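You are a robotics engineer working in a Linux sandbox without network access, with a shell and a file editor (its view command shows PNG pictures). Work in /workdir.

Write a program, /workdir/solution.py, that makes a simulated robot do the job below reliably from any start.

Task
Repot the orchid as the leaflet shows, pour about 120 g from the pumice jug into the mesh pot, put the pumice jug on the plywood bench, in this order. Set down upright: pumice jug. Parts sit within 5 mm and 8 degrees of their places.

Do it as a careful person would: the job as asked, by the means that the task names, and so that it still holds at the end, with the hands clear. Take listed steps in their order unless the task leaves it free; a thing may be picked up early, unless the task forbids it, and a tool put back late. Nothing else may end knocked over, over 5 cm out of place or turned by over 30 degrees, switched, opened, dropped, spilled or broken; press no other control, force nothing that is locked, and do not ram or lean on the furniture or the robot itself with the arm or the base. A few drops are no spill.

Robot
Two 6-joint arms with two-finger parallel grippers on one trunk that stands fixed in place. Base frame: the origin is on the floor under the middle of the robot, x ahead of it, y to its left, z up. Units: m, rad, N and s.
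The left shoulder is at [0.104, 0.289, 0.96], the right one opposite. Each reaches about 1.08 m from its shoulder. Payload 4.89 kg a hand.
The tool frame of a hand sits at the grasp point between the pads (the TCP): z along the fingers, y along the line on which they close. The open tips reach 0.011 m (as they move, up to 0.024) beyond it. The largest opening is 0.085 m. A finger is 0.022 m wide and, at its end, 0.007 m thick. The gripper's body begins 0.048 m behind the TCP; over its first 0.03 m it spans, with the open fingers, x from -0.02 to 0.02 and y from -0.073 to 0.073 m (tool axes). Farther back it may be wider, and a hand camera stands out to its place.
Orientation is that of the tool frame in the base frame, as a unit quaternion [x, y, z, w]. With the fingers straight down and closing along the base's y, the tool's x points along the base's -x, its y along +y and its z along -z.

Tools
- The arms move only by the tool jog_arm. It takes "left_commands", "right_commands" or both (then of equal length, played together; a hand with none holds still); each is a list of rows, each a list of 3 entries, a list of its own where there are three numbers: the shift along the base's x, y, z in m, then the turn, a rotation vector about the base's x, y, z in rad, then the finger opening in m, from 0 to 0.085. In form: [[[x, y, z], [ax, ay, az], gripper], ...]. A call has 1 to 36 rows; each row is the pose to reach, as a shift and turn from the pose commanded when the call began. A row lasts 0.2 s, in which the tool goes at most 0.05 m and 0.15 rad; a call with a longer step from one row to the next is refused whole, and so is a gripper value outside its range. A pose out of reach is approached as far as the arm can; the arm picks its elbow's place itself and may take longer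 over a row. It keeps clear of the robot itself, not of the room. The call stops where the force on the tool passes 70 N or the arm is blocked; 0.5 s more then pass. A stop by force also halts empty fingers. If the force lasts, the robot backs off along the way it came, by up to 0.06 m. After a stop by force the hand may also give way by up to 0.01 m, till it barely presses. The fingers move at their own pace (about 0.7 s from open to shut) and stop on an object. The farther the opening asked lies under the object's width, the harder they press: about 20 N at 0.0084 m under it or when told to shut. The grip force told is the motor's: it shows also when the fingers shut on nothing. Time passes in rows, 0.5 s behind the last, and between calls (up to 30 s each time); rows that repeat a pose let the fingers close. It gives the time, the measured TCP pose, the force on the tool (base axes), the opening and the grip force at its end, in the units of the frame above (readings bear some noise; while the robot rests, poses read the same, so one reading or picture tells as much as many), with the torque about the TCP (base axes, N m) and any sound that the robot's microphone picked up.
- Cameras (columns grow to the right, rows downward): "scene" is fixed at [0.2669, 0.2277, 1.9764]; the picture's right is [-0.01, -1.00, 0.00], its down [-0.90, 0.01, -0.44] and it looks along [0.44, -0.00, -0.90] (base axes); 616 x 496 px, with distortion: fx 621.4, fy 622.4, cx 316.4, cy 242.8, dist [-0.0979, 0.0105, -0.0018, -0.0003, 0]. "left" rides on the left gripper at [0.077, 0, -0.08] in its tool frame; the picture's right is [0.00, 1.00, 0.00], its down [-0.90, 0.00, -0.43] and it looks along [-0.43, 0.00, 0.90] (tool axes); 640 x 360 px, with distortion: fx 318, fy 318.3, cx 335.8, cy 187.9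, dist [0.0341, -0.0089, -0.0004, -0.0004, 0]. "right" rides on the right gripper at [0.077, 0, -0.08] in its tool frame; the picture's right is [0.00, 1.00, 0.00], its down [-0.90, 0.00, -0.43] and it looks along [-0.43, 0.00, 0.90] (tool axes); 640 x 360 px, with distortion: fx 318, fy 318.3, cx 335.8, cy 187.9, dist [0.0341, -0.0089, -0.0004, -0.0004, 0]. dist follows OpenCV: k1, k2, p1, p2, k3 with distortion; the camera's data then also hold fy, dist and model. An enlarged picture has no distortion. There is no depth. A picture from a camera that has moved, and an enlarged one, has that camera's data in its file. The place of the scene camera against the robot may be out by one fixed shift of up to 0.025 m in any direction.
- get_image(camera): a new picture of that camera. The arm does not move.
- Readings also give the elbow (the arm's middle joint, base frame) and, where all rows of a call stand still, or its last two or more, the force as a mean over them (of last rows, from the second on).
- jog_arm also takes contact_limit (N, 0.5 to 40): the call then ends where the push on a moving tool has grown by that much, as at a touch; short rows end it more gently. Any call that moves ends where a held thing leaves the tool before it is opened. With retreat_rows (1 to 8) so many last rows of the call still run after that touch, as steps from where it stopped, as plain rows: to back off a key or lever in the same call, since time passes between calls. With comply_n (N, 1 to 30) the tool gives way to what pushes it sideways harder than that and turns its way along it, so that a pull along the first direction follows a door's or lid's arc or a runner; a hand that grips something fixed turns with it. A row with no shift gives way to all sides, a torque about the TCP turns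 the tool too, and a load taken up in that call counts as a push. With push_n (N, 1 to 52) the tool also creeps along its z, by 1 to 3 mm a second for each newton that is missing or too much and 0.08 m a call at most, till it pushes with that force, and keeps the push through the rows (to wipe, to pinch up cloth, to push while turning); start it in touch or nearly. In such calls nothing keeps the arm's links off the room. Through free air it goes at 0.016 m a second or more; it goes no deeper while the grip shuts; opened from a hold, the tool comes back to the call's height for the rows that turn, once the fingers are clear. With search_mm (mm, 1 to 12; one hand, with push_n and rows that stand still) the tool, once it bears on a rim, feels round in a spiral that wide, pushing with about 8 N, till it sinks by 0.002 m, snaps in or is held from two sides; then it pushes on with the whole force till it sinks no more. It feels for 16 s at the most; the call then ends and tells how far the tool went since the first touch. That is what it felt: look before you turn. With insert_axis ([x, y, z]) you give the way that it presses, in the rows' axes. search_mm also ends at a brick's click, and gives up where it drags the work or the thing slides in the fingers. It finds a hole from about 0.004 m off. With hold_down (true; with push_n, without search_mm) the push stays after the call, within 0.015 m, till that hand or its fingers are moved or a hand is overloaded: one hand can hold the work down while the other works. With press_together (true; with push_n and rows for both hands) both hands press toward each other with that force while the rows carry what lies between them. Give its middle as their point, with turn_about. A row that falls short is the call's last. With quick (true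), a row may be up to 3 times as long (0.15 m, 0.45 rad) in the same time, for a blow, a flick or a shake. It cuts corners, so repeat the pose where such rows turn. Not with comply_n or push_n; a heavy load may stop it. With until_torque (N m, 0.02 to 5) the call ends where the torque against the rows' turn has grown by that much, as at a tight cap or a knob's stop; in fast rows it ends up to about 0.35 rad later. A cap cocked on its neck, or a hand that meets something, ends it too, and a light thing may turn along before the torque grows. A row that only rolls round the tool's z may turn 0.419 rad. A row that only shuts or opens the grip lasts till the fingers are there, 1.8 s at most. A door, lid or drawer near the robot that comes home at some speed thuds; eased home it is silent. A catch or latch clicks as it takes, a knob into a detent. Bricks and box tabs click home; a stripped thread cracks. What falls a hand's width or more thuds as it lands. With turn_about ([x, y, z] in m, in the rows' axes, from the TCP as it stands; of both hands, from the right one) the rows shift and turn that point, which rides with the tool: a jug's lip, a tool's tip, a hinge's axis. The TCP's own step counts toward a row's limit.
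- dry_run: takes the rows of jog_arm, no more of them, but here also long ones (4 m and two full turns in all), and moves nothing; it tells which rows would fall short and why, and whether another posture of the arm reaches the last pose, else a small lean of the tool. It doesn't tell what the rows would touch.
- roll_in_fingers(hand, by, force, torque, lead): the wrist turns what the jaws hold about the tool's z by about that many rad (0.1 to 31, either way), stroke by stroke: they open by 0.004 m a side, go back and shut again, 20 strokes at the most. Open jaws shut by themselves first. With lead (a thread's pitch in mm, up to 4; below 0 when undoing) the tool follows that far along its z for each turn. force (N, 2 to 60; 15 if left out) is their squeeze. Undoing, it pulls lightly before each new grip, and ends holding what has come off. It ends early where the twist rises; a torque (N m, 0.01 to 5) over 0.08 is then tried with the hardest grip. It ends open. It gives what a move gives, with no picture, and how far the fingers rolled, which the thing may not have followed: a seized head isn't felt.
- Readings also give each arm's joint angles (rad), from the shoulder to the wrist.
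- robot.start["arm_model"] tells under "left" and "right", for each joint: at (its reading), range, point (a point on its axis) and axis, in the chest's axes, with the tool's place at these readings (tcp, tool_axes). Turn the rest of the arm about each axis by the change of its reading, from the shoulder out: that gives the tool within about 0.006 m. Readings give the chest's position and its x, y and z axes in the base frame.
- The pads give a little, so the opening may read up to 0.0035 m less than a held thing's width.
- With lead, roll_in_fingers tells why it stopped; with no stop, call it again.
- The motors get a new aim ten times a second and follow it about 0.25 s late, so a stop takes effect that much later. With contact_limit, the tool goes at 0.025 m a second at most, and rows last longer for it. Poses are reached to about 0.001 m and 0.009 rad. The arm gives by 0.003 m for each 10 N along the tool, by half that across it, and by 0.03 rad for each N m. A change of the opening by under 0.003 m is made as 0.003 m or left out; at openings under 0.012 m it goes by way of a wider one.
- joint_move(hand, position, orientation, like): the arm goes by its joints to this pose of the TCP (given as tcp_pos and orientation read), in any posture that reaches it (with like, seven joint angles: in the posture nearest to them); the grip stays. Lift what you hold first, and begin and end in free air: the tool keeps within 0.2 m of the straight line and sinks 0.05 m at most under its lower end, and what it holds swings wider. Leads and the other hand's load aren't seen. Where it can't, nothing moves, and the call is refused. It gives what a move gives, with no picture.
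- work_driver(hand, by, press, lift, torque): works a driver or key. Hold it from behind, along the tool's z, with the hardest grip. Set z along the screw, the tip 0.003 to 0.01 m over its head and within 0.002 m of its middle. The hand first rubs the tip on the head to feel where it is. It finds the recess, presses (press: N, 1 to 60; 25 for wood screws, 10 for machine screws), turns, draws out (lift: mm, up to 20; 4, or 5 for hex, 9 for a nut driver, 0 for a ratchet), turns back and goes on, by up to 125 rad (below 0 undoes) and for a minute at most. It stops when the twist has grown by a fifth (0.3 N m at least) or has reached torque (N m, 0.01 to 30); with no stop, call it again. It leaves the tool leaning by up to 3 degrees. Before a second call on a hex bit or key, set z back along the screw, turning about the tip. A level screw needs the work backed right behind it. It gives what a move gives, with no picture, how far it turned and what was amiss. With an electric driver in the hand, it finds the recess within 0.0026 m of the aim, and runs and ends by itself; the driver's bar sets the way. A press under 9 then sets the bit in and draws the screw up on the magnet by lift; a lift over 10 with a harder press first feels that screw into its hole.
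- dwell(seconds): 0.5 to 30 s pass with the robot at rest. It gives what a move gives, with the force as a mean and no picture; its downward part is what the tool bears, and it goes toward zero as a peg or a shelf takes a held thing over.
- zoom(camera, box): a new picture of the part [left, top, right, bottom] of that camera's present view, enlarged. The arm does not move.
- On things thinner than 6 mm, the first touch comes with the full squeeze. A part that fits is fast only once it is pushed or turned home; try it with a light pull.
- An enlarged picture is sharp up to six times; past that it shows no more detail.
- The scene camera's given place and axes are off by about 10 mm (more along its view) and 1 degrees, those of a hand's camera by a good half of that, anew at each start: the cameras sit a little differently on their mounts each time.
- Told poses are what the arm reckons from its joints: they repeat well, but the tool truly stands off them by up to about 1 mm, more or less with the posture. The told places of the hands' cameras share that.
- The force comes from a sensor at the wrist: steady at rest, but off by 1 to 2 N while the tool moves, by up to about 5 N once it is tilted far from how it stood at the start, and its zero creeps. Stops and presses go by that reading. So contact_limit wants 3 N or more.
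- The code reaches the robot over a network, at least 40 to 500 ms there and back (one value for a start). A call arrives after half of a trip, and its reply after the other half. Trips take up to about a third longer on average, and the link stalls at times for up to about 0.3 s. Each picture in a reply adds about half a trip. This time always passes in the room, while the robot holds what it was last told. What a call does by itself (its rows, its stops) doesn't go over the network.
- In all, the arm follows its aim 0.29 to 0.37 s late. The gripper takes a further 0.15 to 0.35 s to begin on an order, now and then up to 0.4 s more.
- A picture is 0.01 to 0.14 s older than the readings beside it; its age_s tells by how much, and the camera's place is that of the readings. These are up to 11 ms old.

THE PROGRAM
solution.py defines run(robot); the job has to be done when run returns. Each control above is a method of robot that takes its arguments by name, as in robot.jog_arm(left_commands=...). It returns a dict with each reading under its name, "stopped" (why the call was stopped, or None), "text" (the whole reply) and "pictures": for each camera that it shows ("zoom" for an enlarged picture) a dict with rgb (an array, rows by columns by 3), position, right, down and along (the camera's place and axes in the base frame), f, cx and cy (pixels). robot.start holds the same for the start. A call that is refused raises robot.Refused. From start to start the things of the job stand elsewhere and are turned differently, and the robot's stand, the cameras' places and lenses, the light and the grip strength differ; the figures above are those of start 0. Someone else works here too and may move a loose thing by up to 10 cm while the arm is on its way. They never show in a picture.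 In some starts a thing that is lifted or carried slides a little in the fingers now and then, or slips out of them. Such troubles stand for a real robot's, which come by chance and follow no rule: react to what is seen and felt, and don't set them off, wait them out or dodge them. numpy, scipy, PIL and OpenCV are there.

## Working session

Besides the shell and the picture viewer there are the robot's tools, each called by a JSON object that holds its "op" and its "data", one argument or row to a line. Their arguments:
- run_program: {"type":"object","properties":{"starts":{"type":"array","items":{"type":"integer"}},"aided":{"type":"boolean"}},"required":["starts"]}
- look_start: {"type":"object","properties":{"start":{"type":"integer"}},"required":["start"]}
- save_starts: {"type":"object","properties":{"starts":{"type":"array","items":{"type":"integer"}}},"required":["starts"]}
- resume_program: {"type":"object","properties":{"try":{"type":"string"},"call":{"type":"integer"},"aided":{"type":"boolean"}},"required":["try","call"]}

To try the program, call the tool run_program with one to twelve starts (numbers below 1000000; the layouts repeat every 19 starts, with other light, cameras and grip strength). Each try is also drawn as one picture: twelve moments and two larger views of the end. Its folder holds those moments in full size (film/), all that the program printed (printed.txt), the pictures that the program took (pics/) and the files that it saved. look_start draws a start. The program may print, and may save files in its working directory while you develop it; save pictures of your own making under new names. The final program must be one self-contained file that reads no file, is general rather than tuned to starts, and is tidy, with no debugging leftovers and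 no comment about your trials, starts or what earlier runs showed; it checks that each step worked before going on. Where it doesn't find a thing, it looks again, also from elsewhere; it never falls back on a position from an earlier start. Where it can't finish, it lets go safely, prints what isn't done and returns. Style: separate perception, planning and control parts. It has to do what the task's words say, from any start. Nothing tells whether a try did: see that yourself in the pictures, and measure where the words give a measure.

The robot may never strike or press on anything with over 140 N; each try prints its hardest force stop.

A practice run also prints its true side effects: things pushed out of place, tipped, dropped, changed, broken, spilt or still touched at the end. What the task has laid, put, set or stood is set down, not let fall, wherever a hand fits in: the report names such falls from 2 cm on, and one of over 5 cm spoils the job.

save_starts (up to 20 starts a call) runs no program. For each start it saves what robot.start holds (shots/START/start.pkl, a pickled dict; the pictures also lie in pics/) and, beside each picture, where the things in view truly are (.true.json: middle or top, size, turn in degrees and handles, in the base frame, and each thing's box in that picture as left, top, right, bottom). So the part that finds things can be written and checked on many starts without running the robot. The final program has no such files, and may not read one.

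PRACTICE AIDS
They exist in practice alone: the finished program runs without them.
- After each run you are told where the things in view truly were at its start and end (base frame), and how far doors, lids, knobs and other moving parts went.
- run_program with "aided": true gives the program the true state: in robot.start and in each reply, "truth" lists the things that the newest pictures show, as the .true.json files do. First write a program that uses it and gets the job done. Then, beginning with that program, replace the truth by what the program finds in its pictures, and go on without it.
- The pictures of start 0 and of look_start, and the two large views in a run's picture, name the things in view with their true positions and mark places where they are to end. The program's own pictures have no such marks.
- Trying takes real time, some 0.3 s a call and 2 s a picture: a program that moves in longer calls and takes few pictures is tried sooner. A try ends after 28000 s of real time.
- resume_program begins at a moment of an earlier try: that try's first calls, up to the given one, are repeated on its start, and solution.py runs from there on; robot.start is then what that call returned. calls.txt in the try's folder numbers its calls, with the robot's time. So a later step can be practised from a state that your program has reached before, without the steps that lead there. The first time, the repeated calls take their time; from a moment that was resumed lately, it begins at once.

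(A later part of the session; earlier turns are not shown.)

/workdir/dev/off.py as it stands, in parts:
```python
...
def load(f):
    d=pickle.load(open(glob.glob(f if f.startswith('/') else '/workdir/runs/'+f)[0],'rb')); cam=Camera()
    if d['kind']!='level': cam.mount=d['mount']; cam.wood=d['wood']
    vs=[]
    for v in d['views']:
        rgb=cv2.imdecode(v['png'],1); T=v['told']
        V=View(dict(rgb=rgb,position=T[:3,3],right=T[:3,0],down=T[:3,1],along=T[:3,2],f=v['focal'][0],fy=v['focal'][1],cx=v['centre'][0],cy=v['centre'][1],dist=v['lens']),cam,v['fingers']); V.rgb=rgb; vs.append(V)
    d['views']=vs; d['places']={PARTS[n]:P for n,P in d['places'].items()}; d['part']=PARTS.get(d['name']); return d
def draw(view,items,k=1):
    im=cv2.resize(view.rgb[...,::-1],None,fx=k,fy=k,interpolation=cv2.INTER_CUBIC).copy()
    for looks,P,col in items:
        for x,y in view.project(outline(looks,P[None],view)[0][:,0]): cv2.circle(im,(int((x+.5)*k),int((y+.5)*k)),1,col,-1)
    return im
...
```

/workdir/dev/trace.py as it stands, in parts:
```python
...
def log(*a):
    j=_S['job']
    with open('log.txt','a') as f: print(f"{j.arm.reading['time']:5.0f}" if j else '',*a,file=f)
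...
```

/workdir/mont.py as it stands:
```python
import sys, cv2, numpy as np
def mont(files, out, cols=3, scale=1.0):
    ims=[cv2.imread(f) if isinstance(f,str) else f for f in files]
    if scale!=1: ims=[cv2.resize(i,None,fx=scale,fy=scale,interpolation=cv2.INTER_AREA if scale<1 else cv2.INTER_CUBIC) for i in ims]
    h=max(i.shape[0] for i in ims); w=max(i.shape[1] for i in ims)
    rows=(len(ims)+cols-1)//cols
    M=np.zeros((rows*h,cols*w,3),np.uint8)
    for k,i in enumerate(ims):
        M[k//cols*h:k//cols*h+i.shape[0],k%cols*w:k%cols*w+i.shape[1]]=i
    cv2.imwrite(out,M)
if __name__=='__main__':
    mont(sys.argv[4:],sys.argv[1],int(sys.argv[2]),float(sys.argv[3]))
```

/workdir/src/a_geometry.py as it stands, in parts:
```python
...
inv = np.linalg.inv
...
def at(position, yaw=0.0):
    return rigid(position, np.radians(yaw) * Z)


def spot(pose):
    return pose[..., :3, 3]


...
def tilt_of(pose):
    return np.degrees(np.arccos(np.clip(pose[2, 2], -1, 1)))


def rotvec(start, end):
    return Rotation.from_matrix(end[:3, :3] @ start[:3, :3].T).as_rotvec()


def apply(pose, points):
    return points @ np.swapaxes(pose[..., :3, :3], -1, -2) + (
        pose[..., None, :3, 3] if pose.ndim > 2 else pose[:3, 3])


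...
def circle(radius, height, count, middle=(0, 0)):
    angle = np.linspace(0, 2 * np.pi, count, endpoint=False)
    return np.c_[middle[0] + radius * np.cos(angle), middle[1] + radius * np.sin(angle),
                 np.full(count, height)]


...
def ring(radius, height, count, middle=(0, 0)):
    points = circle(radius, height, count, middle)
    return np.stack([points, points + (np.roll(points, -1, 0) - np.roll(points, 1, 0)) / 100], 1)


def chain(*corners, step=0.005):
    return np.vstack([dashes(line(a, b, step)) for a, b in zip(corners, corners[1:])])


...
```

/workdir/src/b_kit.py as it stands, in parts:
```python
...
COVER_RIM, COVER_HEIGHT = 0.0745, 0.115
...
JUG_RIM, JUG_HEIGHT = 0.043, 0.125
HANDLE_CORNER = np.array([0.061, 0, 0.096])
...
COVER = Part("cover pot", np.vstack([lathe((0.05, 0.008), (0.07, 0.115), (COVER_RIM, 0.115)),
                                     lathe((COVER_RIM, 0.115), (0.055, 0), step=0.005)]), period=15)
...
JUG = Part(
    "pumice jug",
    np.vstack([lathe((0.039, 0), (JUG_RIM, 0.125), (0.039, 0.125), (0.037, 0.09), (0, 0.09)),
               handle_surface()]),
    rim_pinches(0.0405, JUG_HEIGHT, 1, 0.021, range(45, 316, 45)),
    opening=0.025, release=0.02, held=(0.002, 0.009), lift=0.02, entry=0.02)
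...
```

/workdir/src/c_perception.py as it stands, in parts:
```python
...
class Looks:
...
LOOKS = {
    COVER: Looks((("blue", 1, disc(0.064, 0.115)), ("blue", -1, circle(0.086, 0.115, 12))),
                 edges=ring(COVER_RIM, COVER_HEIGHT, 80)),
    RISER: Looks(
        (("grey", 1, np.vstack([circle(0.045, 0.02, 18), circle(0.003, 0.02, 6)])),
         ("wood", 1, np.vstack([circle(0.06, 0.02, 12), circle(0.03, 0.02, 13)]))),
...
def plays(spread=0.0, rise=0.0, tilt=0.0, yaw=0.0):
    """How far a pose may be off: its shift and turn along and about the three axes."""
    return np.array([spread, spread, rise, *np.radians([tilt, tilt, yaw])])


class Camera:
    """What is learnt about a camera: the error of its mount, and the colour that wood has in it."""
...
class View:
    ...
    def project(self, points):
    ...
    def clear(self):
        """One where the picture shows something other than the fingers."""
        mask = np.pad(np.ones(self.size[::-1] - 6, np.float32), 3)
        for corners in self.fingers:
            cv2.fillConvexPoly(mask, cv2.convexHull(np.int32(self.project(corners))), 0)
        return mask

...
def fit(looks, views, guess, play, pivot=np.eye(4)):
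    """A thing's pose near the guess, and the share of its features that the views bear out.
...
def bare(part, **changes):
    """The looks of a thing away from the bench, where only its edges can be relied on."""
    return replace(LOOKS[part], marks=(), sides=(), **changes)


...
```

{"op": "run_program", "data": {
  "starts": [103,105,110,113],
  "aided": true
}}

```text
start 103: the program crashed; ended at 400 s after 144 calls; force stops 0; side effects: rp jug tipped; spilled 69 ml or g; rp jug is still touched; something was spilt; picture: runs/040_start103/film.png
truly, at the start (base frame, m): pot riser middle [0.501, 0.01, 0.75], turned -35.0 degrees; mesh pot middle [0.708, -0.065, 0.793], turned 175.0 degrees; air cone middle [0.483, 0.226, 0.764], turned -15.0 degrees; potbound orchid middle [0.763, 0.454, 0.869], turned -80.0 degrees; green cane middle [0.538, 0.399, 0.846], turned -90.0 degrees; water level gauge middle [0.535, 0.351, 0.791], turned -90.0 degrees; yellow name tag middle [0.536, 0.301, 0.791], turned -90.0 degrees; pumice jug middle [0.694, 0.069, 0.803], turned -1.0 degrees; plywood bench top [0.76, -0.129, 0.74], turned -90.0 degrees
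truly, at the end (base frame, m): pot riser middle [0.501, 0.01, 0.75], turned -35.0 degrees; mesh pot middle [0.708, -0.065, 0.793], turned 175.0 degrees; air cone middle [0.483, 0.226, 0.764], turned -15.0 degrees; potbound orchid middle [0.763, 0.454, 0.869], turned -80.0 degrees; green cane middle [0.538, 0.399, 0.846], turned -90.0 degrees; water level gauge middle [0.535, 0.351, 0.791], turned -90.0 degrees; yellow name tag middle [0.536, 0.301, 0.791], turned -90.0 degrees; pumice jug middle [0.517, 0.049, 0.878], turned 111.0 degrees; plywood bench top [0.76, -0.129, 0.74], turned -90.0 degrees; glazed cover pot middle [0.68, 0.211, 0.798], turned -90.0 degrees; red riser middle [0.55, -0.204, 0.784], turned -90.0 degrees; green riser middle [0.55, -0.256, 0.807], turned -90.0 degrees; yellow mist nozzle middle [0.68, -0.194, 0.755], turned -90.0 degrees; red mist nozzle middle [0.74, -0.194, 0.755], turned -90.0 degrees; blue riser middle [0.55, -0.308, 0.799], turned -90.0 degrees; green mist nozzle middle [0.68, -0.249, 0.755], turned -90.0 degrees
Traceback (most recent call last):
  File "solution.py", line 1602, in run
    lv=job.read_level(True); log('ROUND',tilt,round(lv*1000,1))
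  File "solution.py", line 1420, in read_level
    return pumice_level(views, jugs)
  File "solution.py", line 1524, in pumice_level
    _save('level','jug',views,jugs=jugs); r=_pl(views,jugs); log('level',round(r*1000,1)); return r
                                            ~~~^^^^^^^^^^^^
  File "solution.py", line 669, in pumice_level
    raise Failed("the jug's rim is not to be seen")
<run_path>.Failed: the jug's rim is not to be seen

start 105: the program ran to its end; ended at 380 s after 143 calls; force stops 0; side effects: spilled 135 ml or g; rp jug is still touched; something was spilt; picture: runs/040_start105/film.png
truly, at the start (base frame, m): pot riser middle [0.616, 0.078, 0.75], turned -89.0 degrees; mesh pot middle [0.823, 0.034, 0.793], turned 90.0 degrees; air cone middle [0.548, 0.402, 0.764], turned -74.0 degrees; potbound orchid middle [0.716, 0.42, 0.869], turned -73.0 degrees; green cane middle [0.638, 0.398, 0.846], turned -90.0 degrees; water level gauge middle [0.635, 0.351, 0.791], turned -90.0 degrees; yellow name tag middle [0.636, 0.301, 0.791], turned -90.0 degrees; pumice jug middle [0.627, -0.059, 0.803], turned 73.0 degrees; plywood bench top [0.86, -0.129, 0.74], turned -90.0 degrees
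truly, at the end (base frame, m): pot riser middle [0.616, 0.078, 0.75], turned -88.0 degrees; mesh pot middle [0.823, 0.034, 0.793], turned 90.0 degrees; air cone middle [0.548, 0.402, 0.764], turned -74.0 degrees; potbound orchid middle [0.716, 0.42, 0.869], turned -73.0 degrees; green cane middle [0.638, 0.398, 0.846], turned -90.0 degrees; water level gauge middle [0.635, 0.351, 0.791], turned -90.0 degrees; yellow name tag middle [0.636, 0.301, 0.791], turned -90.0 degrees; pumice jug middle [0.652, 0.138, 0.961], turned 155.0 degrees; plywood bench top [0.86, -0.129, 0.74], turned -90.0 degrees; glazed cover pot middle [0.78, 0.211, 0.798], turned -90.0 degrees; outgrown clear pot middle [0.717, 0.416, 0.776], turned -73.0 degrees; yellow riser middle [0.65, -0.36, 0.792], turned -90.0 degrees; blue riser middle [0.65, -0.308, 0.799], turned -90.0 degrees; pressure gauge middle [0.65, -0.412, 0.771], turned -90.0 degrees; red riser middle [0.65, -0.204, 0.784], turned -90.0 degrees; green riser middle [0.65, -0.256, 0.807], turned -90.0 degrees
levels 73.2 16.5 tilt 94.5

start 110: the program ran to its end; ended at 326 s after 123 calls; force stops 0; side effects: spilled 110 ml or g; rp jug is still touched; something was spilt; picture: runs/040_start110/film.png
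truly, at the start (base frame, m): pot riser middle [0.677, 0.228, 0.75], turned -95.0 degrees; mesh pot middle [0.846, 0.064, 0.793], turned 105.0 degrees; air cone middle [0.741, 0.429, 0.764], turned 47.0 degrees; potbound orchid middle [0.834, 0.5, 0.869], turned -99.0 degrees; green cane middle [0.688, 0.448, 0.846], turned -90.0 degrees; water level gauge middle [0.685, 0.401, 0.791], turned -90.0 degrees; yellow name tag middle [0.686, 0.351, 0.791], turned -90.0 degrees; pumice jug middle [0.676, -0.045, 0.803], turned -150.0 degrees; plywood bench top [0.91, -0.079, 0.74], turned -90.0 degrees
truly, at the end (base frame, m): pot riser middle [0.677, 0.228, 0.75], turned -95.0 degrees; mesh pot middle [0.846, 0.064, 0.793], turned 105.0 degrees; air cone middle [0.741, 0.429, 0.764], turned 47.0 degrees; potbound orchid middle [0.834, 0.5, 0.869], turned -99.0 degrees; green cane middle [0.688, 0.448, 0.846], turned -90.0 degrees; water level gauge middle [0.685, 0.401, 0.791], turned -90.0 degrees; yellow name tag middle [0.686, 0.351, 0.791], turned -90.0 degrees; pumice jug middle [0.699, 0.225, 0.961], turned 165.0 degrees; plywood bench top [0.91, -0.079, 0.74], turned -90.0 degrees; glazed cover pot middle [0.83, 0.261, 0.798], turned -90.0 degrees; outgrown clear pot middle [0.833, 0.496, 0.776], turned -99.0 degrees; red riser middle [0.7, -0.154, 0.784], turned -90.0 degrees; blue riser middle [0.7, -0.258, 0.799], turned -90.0 degrees
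levels 74.7 29.1 tilt 93.5

start 113: the program ran to its end; ended at 527 s after 181 calls; force stops 0; side effects: spilled 114 ml or g; rp jug is still touched; something was spilt; picture: runs/040_start113/film.png
truly, at the start (base frame, m): pot riser middle [0.719, 0.075, 0.75], turned -176.0 degrees; mesh pot middle [0.958, -0.054, 0.793], turned -156.0 degrees; air cone middle [0.659, 0.375, 0.764], turned -28.0 degrees; potbound orchid middle [0.83, 0.377, 0.869], turned -71.0 degrees; green cane middle [0.738, 0.349, 0.846], turned -90.0 degrees; water level gauge middle [0.735, 0.301, 0.791], turned -90.0 degrees; yellow name tag middle [0.736, 0.251, 0.791], turned -90.0 degrees; pumice jug middle [0.779, -0.056, 0.803], turned 88.0 degrees; plywood bench top [0.96, -0.179, 0.74], turned -90.0 degrees; green riser middle [0.75, -0.306, 0.807], turned -90.0 degrees; red riser middle [0.75, -0.254, 0.784], turned -90.0 degrees; blue riser middle [0.75, -0.358, 0.799], turned -90.0 degrees
truly, at the end (base frame, m): pot riser middle [0.719, 0.075, 0.75], turned -176.0 degrees; mesh pot middle [0.958, -0.054, 0.793], turned -156.0 degrees; air cone middle [0.659, 0.375, 0.764], turned -28.0 degrees; potbound orchid middle [0.83, 0.377, 0.869], turned -71.0 degrees; green cane middle [0.738, 0.349, 0.846], turned -90.0 degrees; water level gauge middle [0.735, 0.301, 0.791], turned -90.0 degrees; yellow name tag middle [0.736, 0.251, 0.791], turned -90.0 degrees; pumice jug middle [0.76, 0.019, 0.976], turned 149.0 degrees; plywood bench top [0.96, -0.179, 0.74], turned -90.0 degrees; glazed cover pot middle [0.88, 0.161, 0.798], turned -90.0 degrees; red riser middle [0.75, -0.254, 0.784], turned -90.0 degrees; green riser middle [0.75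, -0.306, 0.807], turned -90.0 degrees; outgrown clear pot middle [0.831, 0.373, 0.776], turned -71.0 degrees; yellow mist nozzle middle [0.88, -0.244, 0.755], turned -90.0 degrees; blue riser middle [0.75, -0.358, 0.799], turned -90.0 degrees; yellow riser middle [0.75, -0.41, 0.792], turned -90.0 degrees
levels 70.8 26.7 tilt 96.5
```

```bash
cd /workdir; for s in 103 105 110 113; do echo == $s; grep -v "rim\|carried\| level" runs/040_start$s/log.txt | sed 's/  */ /g' | cut -c1-110; done; cat > dev/t1.py <<'E'
from off import *
ims=[]
for s in (103,105,110,113):
    F=sorted(glob.glob(f'/workdir/runs/040_start{s}/d*side*'))
    for f in (F[0],F[-1]):
        d=load(f); v=d['views'][1]; v.camera=Camera()
        ims.append(draw(v,[(LOOKS[JUG],d['tool']@d['held'],(0,0,255)),(LOOKS[COVER],d['places'][COVER],(0,255,0))]))
import mont; mont.mont(ims,'/workdir/pics/t1.png',2,1)
E
cd dev; PYTHONPATH=.. python3 t1.py
```

```text
== 103
 8 pot [620. 61. 870.]
 56 lower pumice jug [0. 0.] free False h 0.8 [-0.4 -0.7 0.8]
 76 force 23.1
 86 roll 160 rock 40
 95 before told 70.1 true 67 [-1.3 0.3 3.3] w 0.0109
 113 after told 70.5 true 65 [-2.7 1. 5. ] w 0.0109
 138 ROUND 86 63.2
 147 before told 70.1 true 66 [0.4 0.3 8.7] w 0.0109
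 165 after told 70.1 true 66 [0.7 1.1 9.5] w 0.0109
 190 ROUND 89 57.8
 199 before told 70.3 true 67 [ 0.6 -1.2 9. ] w 0.0109
 218 after told 70.5 true 67 [1.6 0.7 9.7] w 0.0109
 242 ROUND 91 51.0
 251 before told 70.1 true 67 [1.4 0.1 9.6] w 0.0109
 270 after told 70.3 true 67 [2.1 0.5 9.5] w 0.0109
 294 ROUND 92.5 45.0
 303 before told 70.2 true 71 [ 6. -1.4 9.3] w 0.0109
 322 after told 70.4 true 63 [-1.2 2.7 12.5] w 0.0112
 347 ROUND 93.5 35.8
 356 before told 70.1 true 66 [ 4.7 1.7 13.5] w 0.0109
 375 after told 70.1 true 41 [-21.3 9. 17.6] w 0.0112
== 105
 7 pot [620. 61. 870.]
 41 lower pumice jug [0. 0.] free False h 0.7 [ 0.1 -0.2 0.7]
 60 force 31.2
 68 roll 180 rock 40
 78 before told 69.9 true 71 [14.5 0.3 -4.1] w 0.0109
 96 after told 70.1 true 72 [15.1 0.6 -4.3] w 0.0109
 120 ROUND 86 68.0
 130 before told 69.8 true 71 [14.5 -0.1 -4.2] w 0.0109
 148 after told 70.3 true 65 [11.6 -0.8 2.4] w 0.0109
 172 ROUND 89 60.9
 182 before told 69.9 true 71 [16.2 -1.9 -1.4] w 0.0109
 200 after told 70.2 true 69 [15.2 -1.2 0.4] w 0.0109
 224 ROUND 91 46.8
 233 before told 70.1 true 69 [15.9 -2.2 1. ] w 0.0109
 252 after told 70.2 true 69 [16.6 -1.3 1.2] w 0.0109
 276 ROUND 92.5 37.3
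 285 before told 70.1 true 72 [18.1 -1.9 -0.4] w 0.0109
 304 after told 70.2 true 72 [18.8 -1.8 0.3] w 0.0109
 328 ROUND 93.5 28.4
 337 before told 70.1 true 72 [18.4 -2.1 -0.1] w 0.0109
 356 after told 70.3 true 66 [15.1 -2.9 4.1] w 0.0109
 380 ROUND 94.5 16.5
== 110
 8 pot [660. 161. 870.]
 36 lower pumice jug [0. 0.] free False h 0.6 [-0.5 0.4 0.6]
 55 force 38.5
 64 roll 180 rock 40
 74 before told 69.8 true 70 [-0.5 -0.1 0.6] w 0.0109
 92 after told 70.0 true 70 [ 0.7 -0.5 -0.5] w 0.0109
 116 ROUND 86 68.5
 126 before told 69.7 true 70 [0.7 0.1 0.8] w 0.0109
 144 after told 70.0 true 71 [1.3 0.2 1.2] w 0.0109
 168 ROUND 89 62.2
 178 before told 69.8 true 71 [1.7 0.1 0.5] w 0.0109
 197 after told 70.1 true 71 [ 1.2 -0.7 1.1] w 0.0109
 221 ROUND 91 50.8
 231 before told 69.8 true 71 [ 1.9 -0.6 0.9] w 0.0109
 249 after told 69.8 true 71 [ 1.5 -0.1 0.8] w 0.0109
 273 ROUND 92.5 41.3
 283 before told 70.0 true 71 [ 1.8 -0.1 1.6] w 0.0109
 301 after told 69.8 true 71 [ 2.2 -0.1 1.4] w 0.0109
 325 ROUND 93.5 29.1
== 113
 8 pot [700. 61. 870.]
 48 lower pumice jug [0. 0.] free False h 1.7 [ 0.3 -0.3 1.7]
 70 force 35.3
 80 roll 180 rock 40
 91 before told 69.7 true 72 [ 2.3 -0.1 -2.3] w 0.0107
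 109 after told 70.0 true 72 [ 2.2 -0.4 -1.4] w 0.0107
 136 ROUND 86 63.9
 146 before told 69.6 true 72 [ 1. -0.2 -2.6] w 0.0107
 165 after told 70.1 true 73 [ 2.5 -0.3 -1.2] w 0.0107
 191 ROUND 89 52.2
 202 before told 69.9 true 72 [ 2.1 -0.4 -1.2] w 0.0107
 221 after told 70.2 true 66 [-0.1 0.4 3.9] w 0.0107
 247 ROUND 91 42.4
 258 before told 70.0 true 66 [-0.4 -0.5 4.3] w 0.0107
 277 after told 70.2 true 67 [-0.4 -0.8 5.2] w 0.0107
 303 ROUND 92.5 40.9
 314 before told 69.8 true 66 [-0.9 -0.5 4.7] w 0.0107
 333 after told 69.9 true 66 [-0.3 -0.5 5.6] w 0.0107
 359 ROUND 93.5 36.8
 370 before told 69.9 true 66 [-0.5 -0.5 5.2] w 0.0107
 389 after told 70.1 true 67 [-0.6 -0.4 5.4] w 0.0107
 415 ROUND 94.5 33.1
 426 before told 70.0 true 67 [ 8.7 -0.4 7.2] w 0.0107
 445 after told 70.1 true 63 [ 6.1 -0. 10.5] w 0.0107
 471 ROUND 95.5 29.4
 482 before told 69.6 true 63 [ 5.3 -0.2 10.5] w 0.0107
 501 after told 70.1 true 61 [ 4.3 -0.7 12. ] w 0.0107
 527 ROUND 96.5 26.7Traceback (most recent call last):
  File "/workdir/dev/t1.py", line 1, in <module>
    from off import *
  File "/workdir/dev/off.py", line 5, in <module>
    mod=types.ModuleType('sol'); sys.modules['sol']=mod; exec(compile(src,'sol','exec'),mod.__dict__); mod.log=lambda *a:None
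                                                         ~~~~^^^^^^^^^^^^^^^^^^^^^^^^^^^^^^^^^^^^^^^^
  File "sol", line 13, in <module>
ModuleNotFoundError: No module named 'cv2'
```

View /workdir/pics/t1.png

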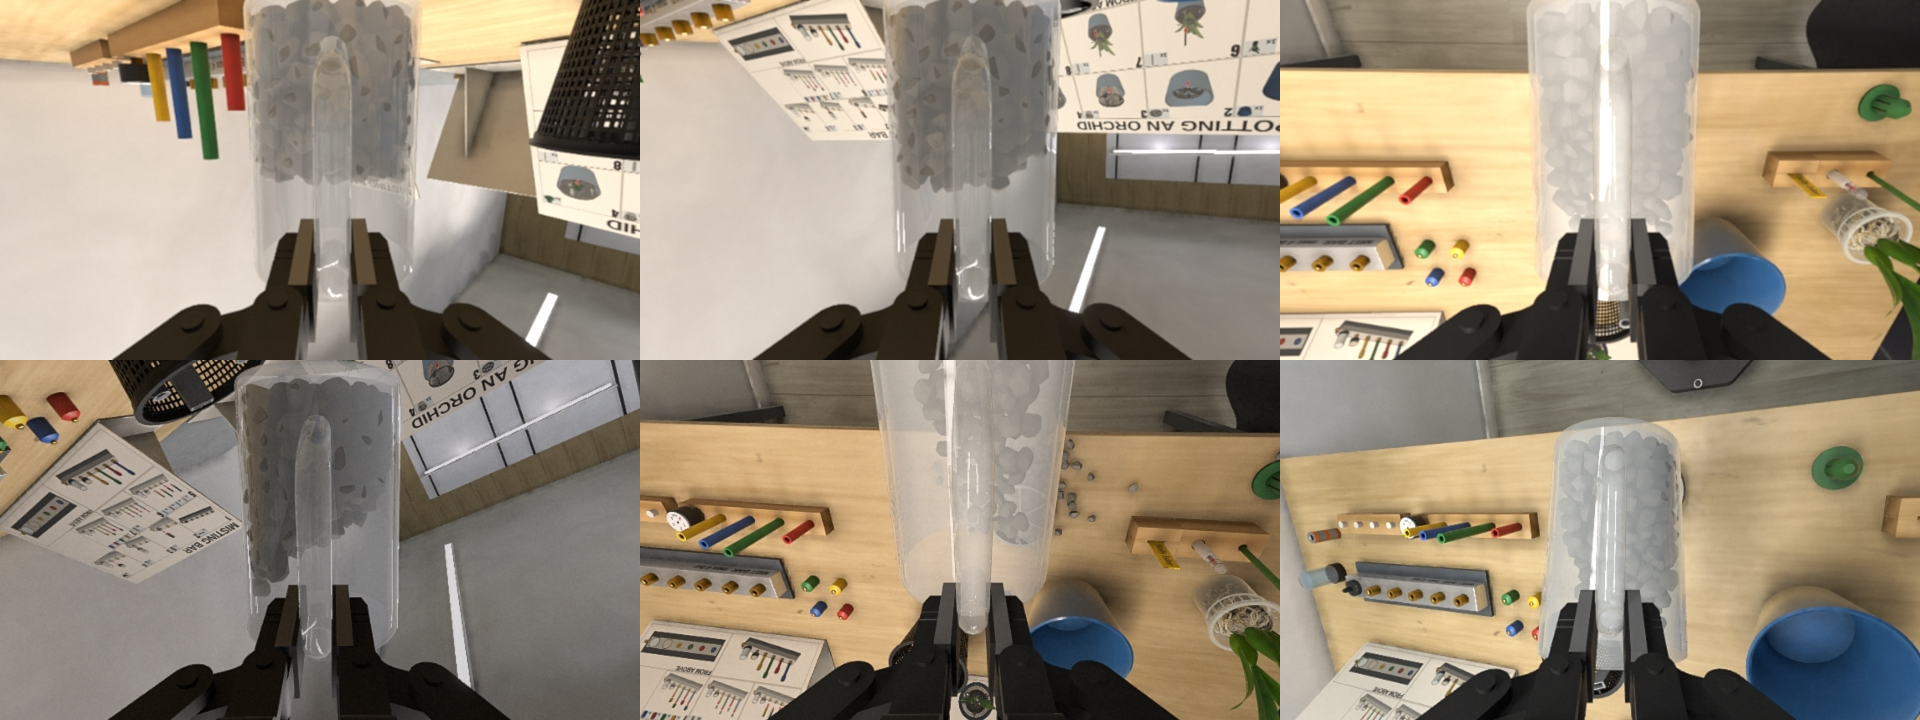

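```bash
cd /workdir/dev; cp ../mont.py .; python3 t1.py
```

```text
(no output)
```

View /workdir/pics/t1.png

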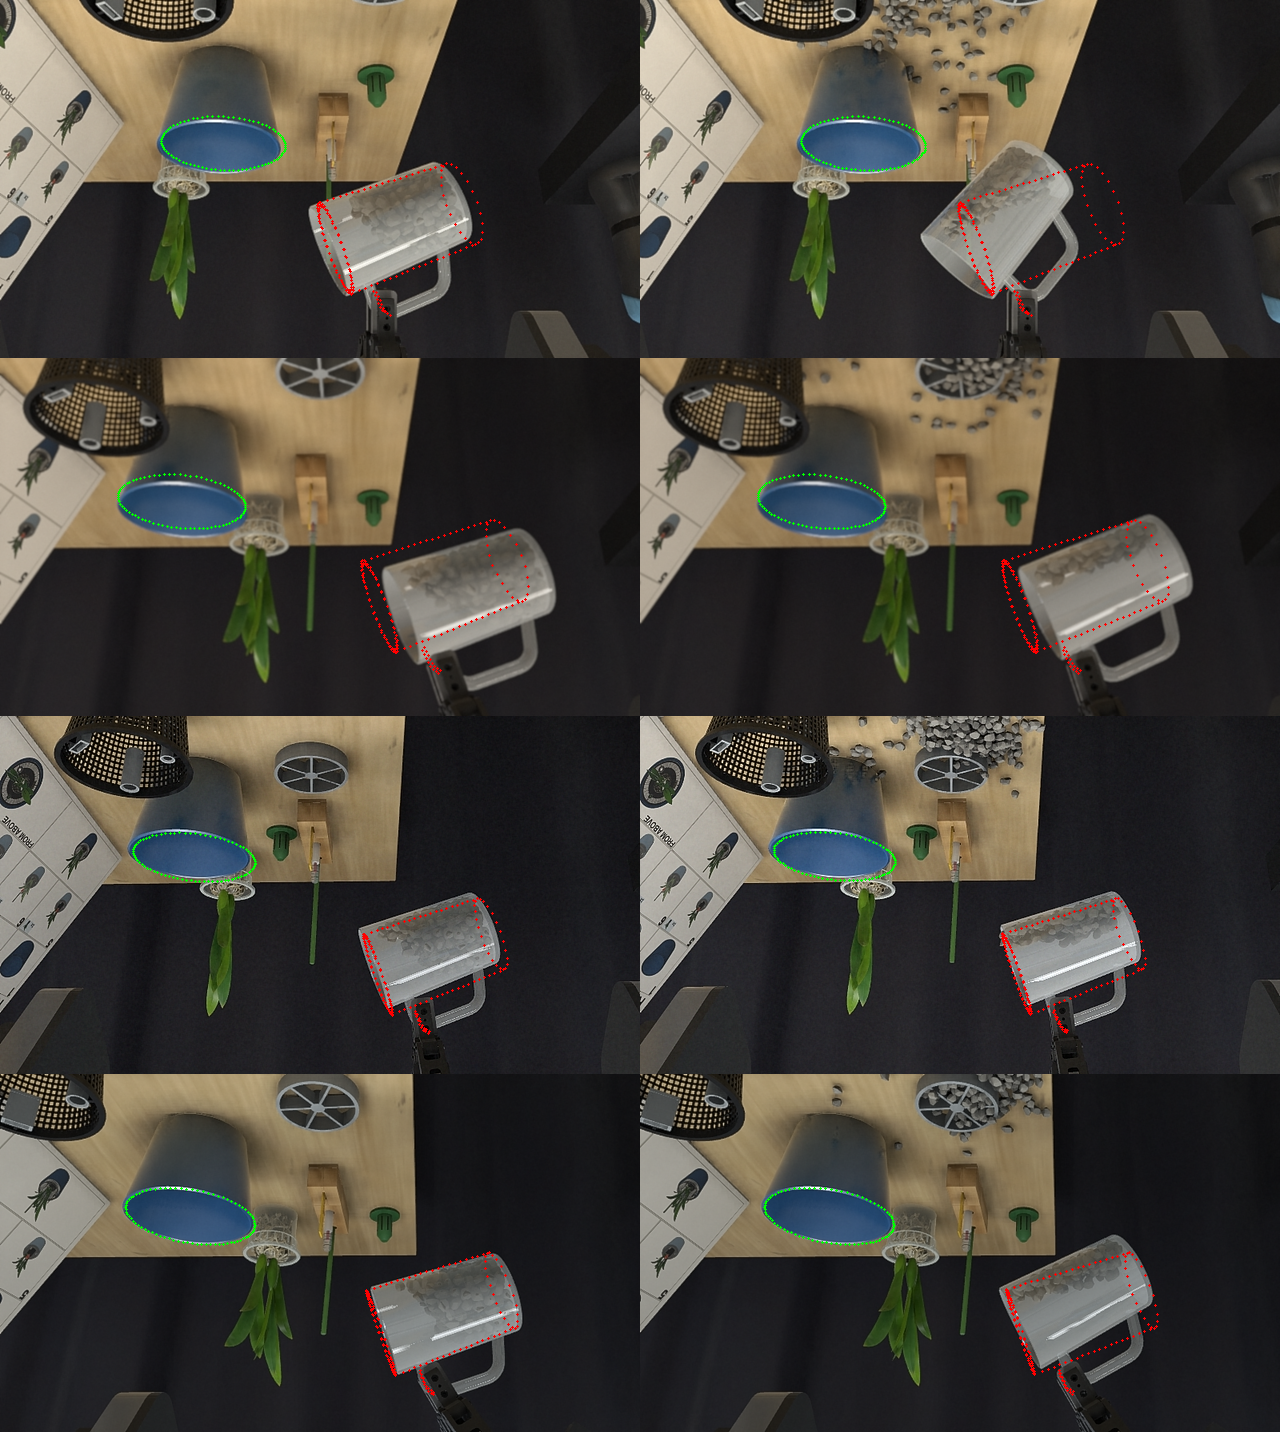

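```bash
cd /workdir/dev; cat > t1.py <<'E'
from off import *
bends=np.array(((0.044,0,0.103),(0.066,0,0.102),(0.0745,0,0.093),(0.0745,0,0.04),(0.066,0,0.031),(0.042,0,0.025)))
ims=[]
for s,k in ((110,0),(113,0),(105,0)):
    f=sorted(glob.glob(f'/workdir/runs/040_start{s}/d*side*'))[k]
    d=load(f); v=d['views'][1]; v.camera=Camera()
    L=Looks((),edges=np.vstack([ring(JUG_RIM,JUG_HEIGHT,40),ring(0.039,0,24)]),shaft=((0.039,0.002),(0.0425,0.12)))
    P,su=fit(L,[v],d['tool']@d['held'],np.r_[0.008,0.001,0.008,np.radians([1,5,1])]); print(su)
    g=np.stack(np.meshgrid(np.arange(-0.06,0.1,0.00025),[0],np.arange(-0.015,0.14,0.00025),indexing='ij'),-1)[:,0].transpose(1,0,2)[::-1]
    im=cv2.remap(np.ascontiguousarray(v.rgb[...,::-1]),np.float32(v.project(apply(P,g))),None,cv2.INTER_CUBIC)
    for x in range(-40,100,10):
        for z in range(0,140,10): cv2.circle(im,((x+60)*4,619-(z+15)*4),1,(0,0,255),-1)
    ims.append(im)
cv2.imwrite('/workdir/pics/t1.png',np.hstack(ims))
E
python3 t1.py
```

```text
0.7211538461538461
0.47115384615384615
0.5769230769230769
```

View /workdir/pics/t1.png

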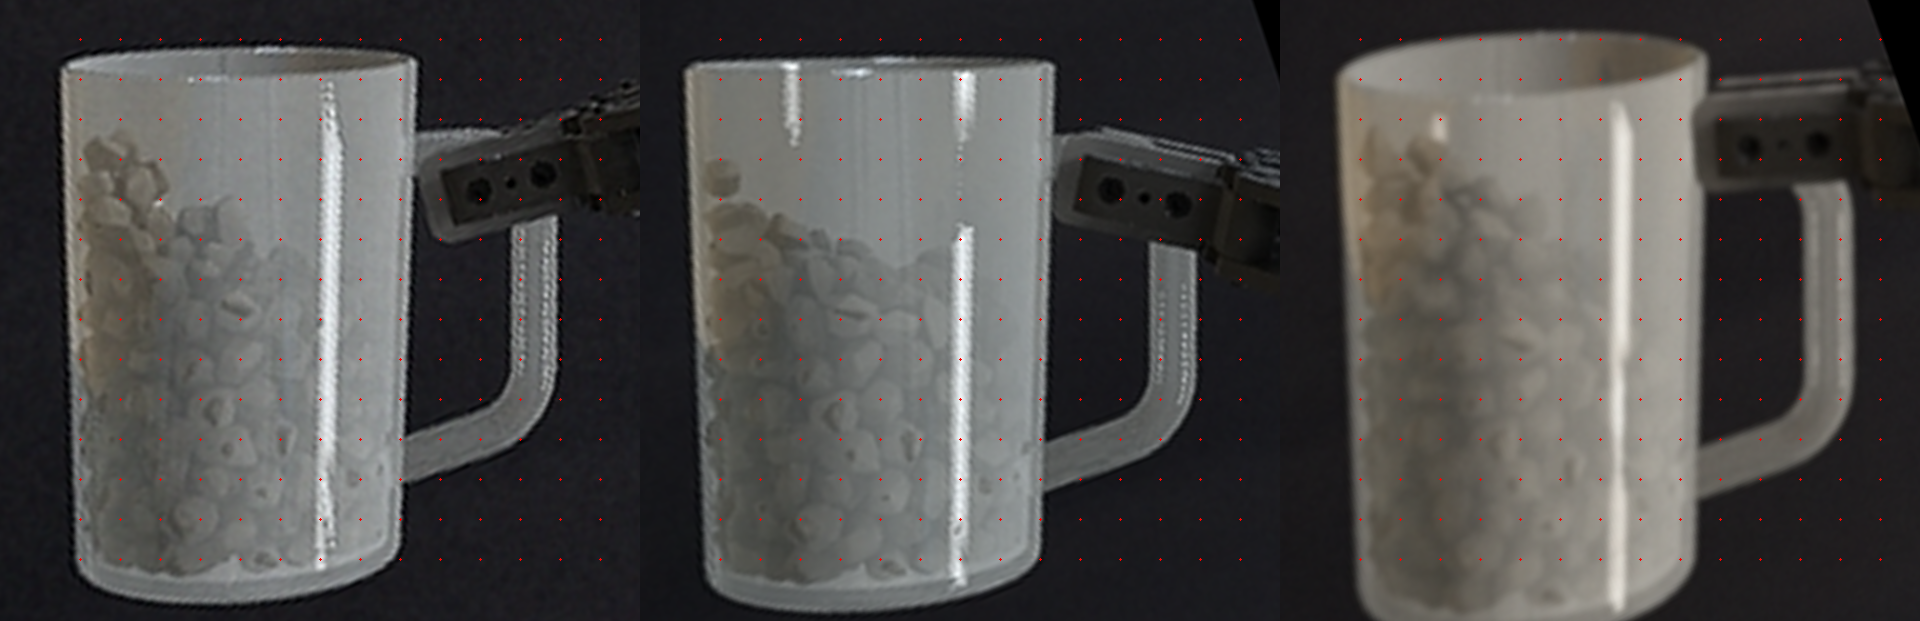

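```bash
cd /workdir/dev; cat > t1.py <<'E'
from off import *
H=[((0.045,0,0.032),(0.062,0,0.0385),(0.0675,0,0.045),(0.0685,0,0.075)),((0.045,0,0.020),(0.068,0,0.029),(0.0775,0,0.038),(0.0795,0,0.05),(0.0795,0,0.075))]
L=Looks((),edges=np.vstack([ring(JUG_RIM,JUG_HEIGHT,30),ring(0.039,0,20)]+[chain(*h,step=0.004) for h in H]),shaft=((0.039,0.002),(0.0425,0.12)))
CV=bare(COVER,edges=np.vstack([ring(COVER_RIM,COVER_HEIGHT,60),ring(0.0705,COVER_HEIGHT,60)]))
ims=[]
for s in (110,113,105,103):
    cam=Camera(); held=None; E=[]
    for f in sorted(glob.glob(f'/workdir/runs/040_start{s}/d*side*')):
        d=load(f); v=d['views'][1]; v.camera=cam; tool=d['tool']
        if held is None:
            held=d['held']; C=d['places'][COVER]
            seen,su=fit(CV,[v],C,plays(0.007,0.007)); print(s,'cover',(spot(seen)-spot(C))*1000,round(su,2))
            cam.mount=inv(v.told)@at(spot(C)-spot(seen))@v.pose; v.maps.clear()
        t0=time.time()
        P,su=fit(L,[v],tool@held,np.r_[0.006,0.001,0.007,np.radians([1,5,1.5])],at(HANDLE_CORNER)); t0=time.time()-t0
        t=d['true']; held=inv(tool)@P; e=(apply(P,np.array([0.019,0,0.0625]))-t['centre'])*1000
        sl=inv(d['held'])@held
        print('   err',e,round(tilt_of(P)-t['tilt'],1),'su',round(su,2),'| slid',(apply(sl,HANDLE_CORNER)-HANDLE_CORNER)*1000,np.degrees(rotvec(np.eye(4),sl)),round(t0,2))
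E
python3 t1.py | sed 's/  */ /g'
```

```text
110 cover [ 6.4 -2.2 -3.8] 0.52
 err [-1.1 0.9 -2.6] -0.6 su 0.76 | slid [-2.5 -0.2 -1.9] [0.3 0.4 1.2] 0.16
 err [-1. 1.3 -3.5] 0.2 su 0.74 | slid [-2.5 -0.1 -2.4] [ 0.4 -0.3 1.4] 0.15
 err [-0.6 0.5 -2.9] -0.4 su 0.77 | slid [-3. 0. -2.6] [0.5 0.1 1.4] 0.17
 err [-0.7 0.5 -2.6] -1.0 su 0.78 | slid [-3. 0.1 -3.1] [ 0.5 -0. 1.5] 0.16
 err [-0.2 0.3 -3.1] -1.0 su 0.73 | slid [-3. 0.2 -2.9] [ 0.6 -0.2 1.5] 0.16
 err [-1.2 0.8 -2.8] -0.5 su 0.73 | slid [-3.3 0.4 -3.2] [ 0.8 -0.4 1.3] 0.17
 err [-0.4 0.6 -3. ] -1.0 su 0.76 | slid [-3.1 0.5 -3.4] [ 0.8 -0.2 1.4] 0.16
 err [-1.1 0.2 -3.1] -0.7 su 0.73 | slid [-3.2 0.6 -3.4] [ 0.6 -0.5 1.5] 0.17
 err [-0.9 0.2 -2.9] -0.6 su 0.73 | slid [-3.7 0.6 -3.7] [ 0.8 -0.5 1.5] 0.16
 err [-1.1 -0.1 -3.2] -0.3 su 0.71 | slid [-3.8 0.7 -4. ] [ 0.8 -0.8 1.4] 0.16
113 cover [ 1.2 -5.4 0.9] 0.58
 err [-1.3 -1.2 -0.1] -0.7 su 0.65 | slid [ 1.3 0.8 -2.8] [-0.1 -1.6 -0.8] 0.18
 err [-1.7 -1.5 0.7] -0.2 su 0.66 | slid [ 1.1 1.3 -2.4] [ 0. -1.8 -0.8] 0.17
 err [-1.8 -2.6 0.3] -0.1 su 0.62 | slid [ 1.9 1.9 -1.4] [ 0.5 -2.2 -0.7] 0.18
 err [-1.5 -3. 1. ] -0.9 su 0.64 | slid [ 1. 2.6 -2.3] [ 0.7 -2. -0.4] 0.16
 err [-1.7 -3.1 0.5] -0.0 su 0.64 | slid [ 0.6 3.2 -2.2] [ 0.6 -2.1 -0. ] 0.17
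 err [-1.4 -3.5 0.5] 0.2 su 0.7 | slid [-0.6 3.4 -3.3] [0.1 4. 0.5] 0.17
 err [-1.5 -2.8 1.1] 0.0 su 0.7 | slid [-0.4 3.7 -2.8] [0.1 4. 0.5] 0.16
 err [-1.9 -2.7 1.1] -0.7 su 0.69 | slid [-1.2 3.9 -3.1] [0. 3.9 0.5] 0.17
 err [-1.9 -3.5 0.9] 0.0 su 0.72 | slid [-0.9 4.2 -2.6] [0.3 3.8 0.5] 0.17
 err [-1.8 -3.5 1.3] 0.2 su 0.7 | slid [-1.5 4.4 -2.7] [0.2 3.7 0.6] 0.17
 err [-1.5 -3.8 1. ] 0.3 su 0.71 | slid [-1.6 4.6 -2.3] [0.4 3.6 0.7] 0.17
 err [-1.8 -4.1 0.7] -0.3 su 0.71 | slid [-2.1 4.8 -2.5] [0.5 3.4 0.8] 0.17
 err [-1.3 -4. 1.6] 0.4 su 0.75 | slid [-5.2 5. -9.9] [0.2 2.6 1. ] 0.17
 err [-1.3 -3.9 1.5] 0.3 su 0.7 | slid [ -5.9 5. -10.2] [-0.2 6.8 1.3] 0.16
 err [-1.8 -3.6 1.8] -0.0 su 0.72 | slid [-5.4 5. -9.6] [-0.2 6.7 1.4] 0.16
 err [-1.5 -3.9 0.8] 0.3 su 0.73 | slid [ -6.7 5.1 -10.1] [0.5 8.8 1. ] 0.17
105 cover [-2.7 -4. 12.5] 0.45
 err [-1. -3.1 -0.1] -2.5 su 0.26 | slid [ 6.4 1. -16.2] [ 0.5 1.5 -2. ] 0.18
 err [-0.7 -5.5 0.2] -3.0 su 0.31 | slid [ 6.5 2. -16.1] [ 0.4 1.1 -3.5] 0.19
 err [-0.9 -7.5 0.3] -1.8 su 0.3 | slid [ 6.2 3.5 -15.3] [ 0.3 0.6 -5.3] 0.2
 err [-1. -8.6 0.9] -1.8 su 0.3 | slid [ 3.5 4.7 -17.9] [ 0.6 7.1 -5.8] 0.18
 err [-0.6 -9.3 0.7] -2.1 su 0.37 | slid [ 4. 5.4 -17.4] [ 1.9 1.2 -6.2] 0.17
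 err [ -0.4 -11.4 1. ] -1.5 su 0.38 | slid [ 3.2 6.4 -17.5] [ 2.4 2.9 -6.5] 0.18
 err [ 0. -11.8 1.9] -1.3 su 0.43 | slid [ 3.2 7.2 -17.4] [ 3.1 2.6 -6.8] 0.16
 err [ 0.7 -13.4 1.9] -1.1 su 0.44 | slid [ 2.9 7.9 -17.5] [ 3.6 2.6 -6.6] 0.17
 err [ 0.8 -14.2 2. ] -0.2 su 0.48 | slid [ 2.2 8.6 -15.9] [ 4. -1.4 -7. ] 0.17
 err [ 1.6 -14.8 2.6] 0.0 su 0.46 | slid [ 1.9 9.2 -15.6] [ 4.2 -1.5 -6.9] 0.17
 err [ 1. -15. 2.2] -0.1 su 0.48 | slid [ 2. 9.7 -15.8] [ 4.2 -1.6 -6.7] 0.19
 err [ 1.2 -14.5 2.7] -0.2 su 0.45 | slid [ 1.6 10.5 -17.2] [ 4.2 4.8 -6.1] 0.17
103 cover [6.2 4.6 1.4] 0.58
 err [-0.4 -0.5 0.1] 0.3 su 0.59 | slid [-1.8 0.7 -2.4] [-0.4 2.9 0.3] 0.16
 err [-0.3 -1.2 0.6] 0.8 su 0.62 | slid [-2.8 1.3 -2.9] [-0.5 4.8 0.8] 0.16
 err [ 0. -0.6 0.4] 0.2 su 0.63 | slid [-5.8 1.6 -6.1] [-0.8 3.9 1. ] 0.17
 err [ 0.1 -1.4 0.9] 0.1 su 0.64 | slid [-6.1 1.9 -6.5] [-0.8 4. 1.2] 0.17
 err [-0.1 -0.3 0.2] 0.4 su 0.63 | slid [-6.3 2.2 -6.1] [0.5 3.2 1.1] 0.16
 err [ 0.5 -2.1 0.8] -0.3 su 0.62 | slid [-6.5 2.3 -7. ] [-0.3 3.9 1. ] 0.16
 err [-0.2 -2. 1. ] -0.1 su 0.65 | slid [-6.4 2.5 -7.1] [0.4 3.5 0.8] 0.17
 err [ 0.4 -1.8 0.2] 0.1 su 0.65 | slid [-6.9 2.4 -7.3] [-0.2 3.4 1.3] 0.17
 err [ 0.4 -1.1 0.6] -0.5 su 0.65 | slid [-6.7 2.6 -8.2] [1.1 0. 0.8] 0.16
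 err [ 0.8 -5. 2.5] 0.6 su 0.51 | slid [-8. 2.6 -7.1] [ 0. 7.2 -0.1] 0.18
 err [ 0.6 -3.8 1.3] 0.4 su 0.63 | slid [ -9.6 2.8 -10.5] [-1.8 3.3 -0.6] 0.17
 err [ 2.1 -9.9 7.1] 4.0 su 0.32 | slid [-11.1 2.6 -3.6] [-2.2 26.3 -0.7] 0.16
```

```bash
cd /workdir/dev; cat > t1.py <<'E'
from off import *
H=[((0.045,0,0.032),(0.062,0,0.0385),(0.0675,0,0.045),(0.0685,0,0.075)),((0.045,0,0.020),(0.068,0,0.029),(0.0775,0,0.038),(0.0795,0,0.05),(0.0795,0,0.075))]
L=Looks((),edges=np.vstack([ring(JUG_RIM,JUG_HEIGHT,30),ring(0.039,0,20)]+[chain(*h,step=0.004) for h in H]),shaft=((0.039,0.002),(0.0425,0.12)))
for floor in (8,60,200):
 for s in (110,113,105,103):
    cam=Camera(); held=None; E=[]
    for f in sorted(glob.glob(f'/workdir/runs/040_start{s}/d*side*')):
        d=load(f); v=d['views'][1]; v.camera=cam; tool=d['tool']; v.light=np.log(np.float32(v.rgb)+floor)*(100+floor)/108
        if held is None:
            held=d['held']; C=d['places'][COVER]
            CV=bare(COVER,edges=np.vstack([ring(COVER_RIM,COVER_HEIGHT,60),ring(0.0705,COVER_HEIGHT,60)]))
            seen,su=fit(CV,[v],C,plays(0.007,0.007)); print(floor,s,'cover',(spot(seen)-spot(C))*1000,round(su,2),end=' ')
            cam.mount=inv(v.told)@at(spot(C)-spot(seen))@v.pose; v.maps.clear()
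        P,su=fit(L,[v],tool@held,np.r_[0.006,0,0.007,np.radians([0,5,0])],at(HANDLE_CORNER))
        t=d['true']; held=inv(tool)@P; e=(apply(P,np.array([0.019,0,0.0625]))-t['centre'])*1000
        E.append([*e,tilt_of(P)-t['tilt'],su*10])
    E=np.array(E); print('mean',np.median(E,0),'sd',E[:11].std(0),'min su',E[:11,4].min().round(1),E[-1])
E
python3 t1.py | sed 's/  */ /g'
```

```text
8 110 cover [ 6.4 -2.2 -3.8] 0.52 mean [-0.9 0.1 -2.9 -0.7 6.8] sd [0.3 0.3 0.3 0.3 0.2] min su 6.5 [-1.1 0.1 -3.2 -0.5 6.5]
8 113 cover [ 1.2 -5.4 0.9] 0.58 mean [-1.9 0.4 0.1 -0.5 6.1] sd [0.2 0.3 0.3 0.4 0.2] min su 5.6 [-1.8 0.7 -0.4 -0.3 5.5]
8 105 cover [-2.7 -4. 12.5] 0.45 mean [-3.7 1.6 -1. -1. 4.3] sd [1.2 1. 0.8 0.9 0.4] min su 3.3 [-3.7 2.9 -1.2 -0.7 4.5]
8 103 cover [6.2 4.6 1.4] 0.58 mean [-0.1 -0.5 0.6 0.4 5.4] sd [0.4 1.1 0.5 0.7 0.3] min su 4.5 [ 2.6 -7.6 6.9 4.3 3.1]
60 110 cover [ 6.8 -1.2 -4.4] 0.49 mean [-1.4 0.1 -2.5 -0.7 7. ] sd [0.3 0.3 0.3 0.3 0.2] min su 6.7 [-1.7 0.1 -2.9 -0.4 6.8]
60 113 cover [ 1.1 -5.8 1.2] 0.57 mean [-1.7 0.4 -0.1 -0.4 6.2] sd [0.2 0.3 0.3 0.4 0.2] min su 6.0 [-1.6 0.7 -0.5 -0.1 5.5]
60 105 cover [-2.9 -5.2 13.1] 0.48 mean [-3.3 1.6 -1.4 -1.1 4.1] sd [1. 1. 0.9 1. 0.8] min su 2.8 [-3.4 2.9 -1.7 -0.6 4.8]
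60 103 cover [6.1 4. 1.7] 0.57 mean [ 0. -0.6 0.4 0.2 5.8] sd [0.4 1.1 0.5 0.6 0.5] min su 5.1 [ 1. -8.2 4.6 4.2 3.3]
200 110 cover [ 5.9 -3.7 -3. ] 0.5 mean [-0.2 0.1 -3.1 -0.8 6.4] sd [0.3 0.3 0.3 0.3 0.2] min su 6.0 [-0.3 0.1 -3.4 -0.5 6. ]
200 113 cover [ 1.1 -5.8 1.3] 0.58 mean [-1.7 0.4 -0.2 -0.4 6.3] sd [0.2 0.3 0.3 0.4 0.2] min su 6.0 [-1.6 0.7 -0.6 -0. 5.9]
200 105 cover [-3.2 -6.6 13.7] 0.48 mean [-3. 1.6 -2. -1.2 3.7] sd [1. 1. 1.1 0.9 0.7] min su 2.7 [-3. 2.9 -2.1 -0.6 5.2]
200 103 cover [6. 3.5 2. ] 0.55 mean [ 0.3 -0.7 0.3 0.4 6.2] sd [0.4 1.1 0.5 0.5 0.3] min su 5.9 [ 2.2 -8. 5.6 2.8 4.1]
```

```bash
cd /workdir/dev; cat > t1.py <<'E'
from off import *
H=[((0.045,0,0.032),(0.062,0,0.0385),(0.0675,0,0.045),(0.0685,0,0.075)),((0.045,0,0.020),(0.068,0,0.029),(0.0775,0,0.038),(0.0795,0,0.05),(0.0795,0,0.075))]
L=Looks((),edges=np.vstack([ring(JUG_RIM,JUG_HEIGHT,30),ring(0.039,0,20)]+[chain(*h,step=0.004) for h in H]),shaft=((0.039,0.002),(0.0425,0.12)))
ims=[]
for s in (105,110):
    f=sorted(glob.glob(f'/workdir/runs/040_start{s}/d*side*'))[0]
    d=load(f); v=d['views'][1]; v.camera=cam=Camera(); tool=d['tool']; held=d['held']; C=d['places'][COVER]
    CV=bare(COVER,edges=np.vstack([ring(COVER_RIM,COVER_HEIGHT,60),ring(0.0705,COVER_HEIGHT,60)]))
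    seen,su=fit(CV,[v],C,plays(0.007,0.007))
    cam.mount=inv(v.told)@at(spot(C)-spot(seen))@v.pose; v.maps.clear()
    P,su=fit(L,[v],tool@held,np.r_[0.006,0,0.007,np.radians([0,5,0])],at(HANDLE_CORNER))
    im=draw(v,[(L,P,(0,0,255)),(CV,C,(0,255,0))],3); ims.append(im[300:1000,300:1750]); print(spot(v.told),v.focal,v.centre)
cv2.imwrite('/workdir/pics/t1.png',np.vstack(ims))
E
python3 t1.py | sed 's/  */ /g'
```

```text
[ 0.6 -0.5 1.2] [684.5 684.5] [333. 160.7]
[ 0.6 -0.5 1.2] [689. 689.] [377.7 142.2]
```

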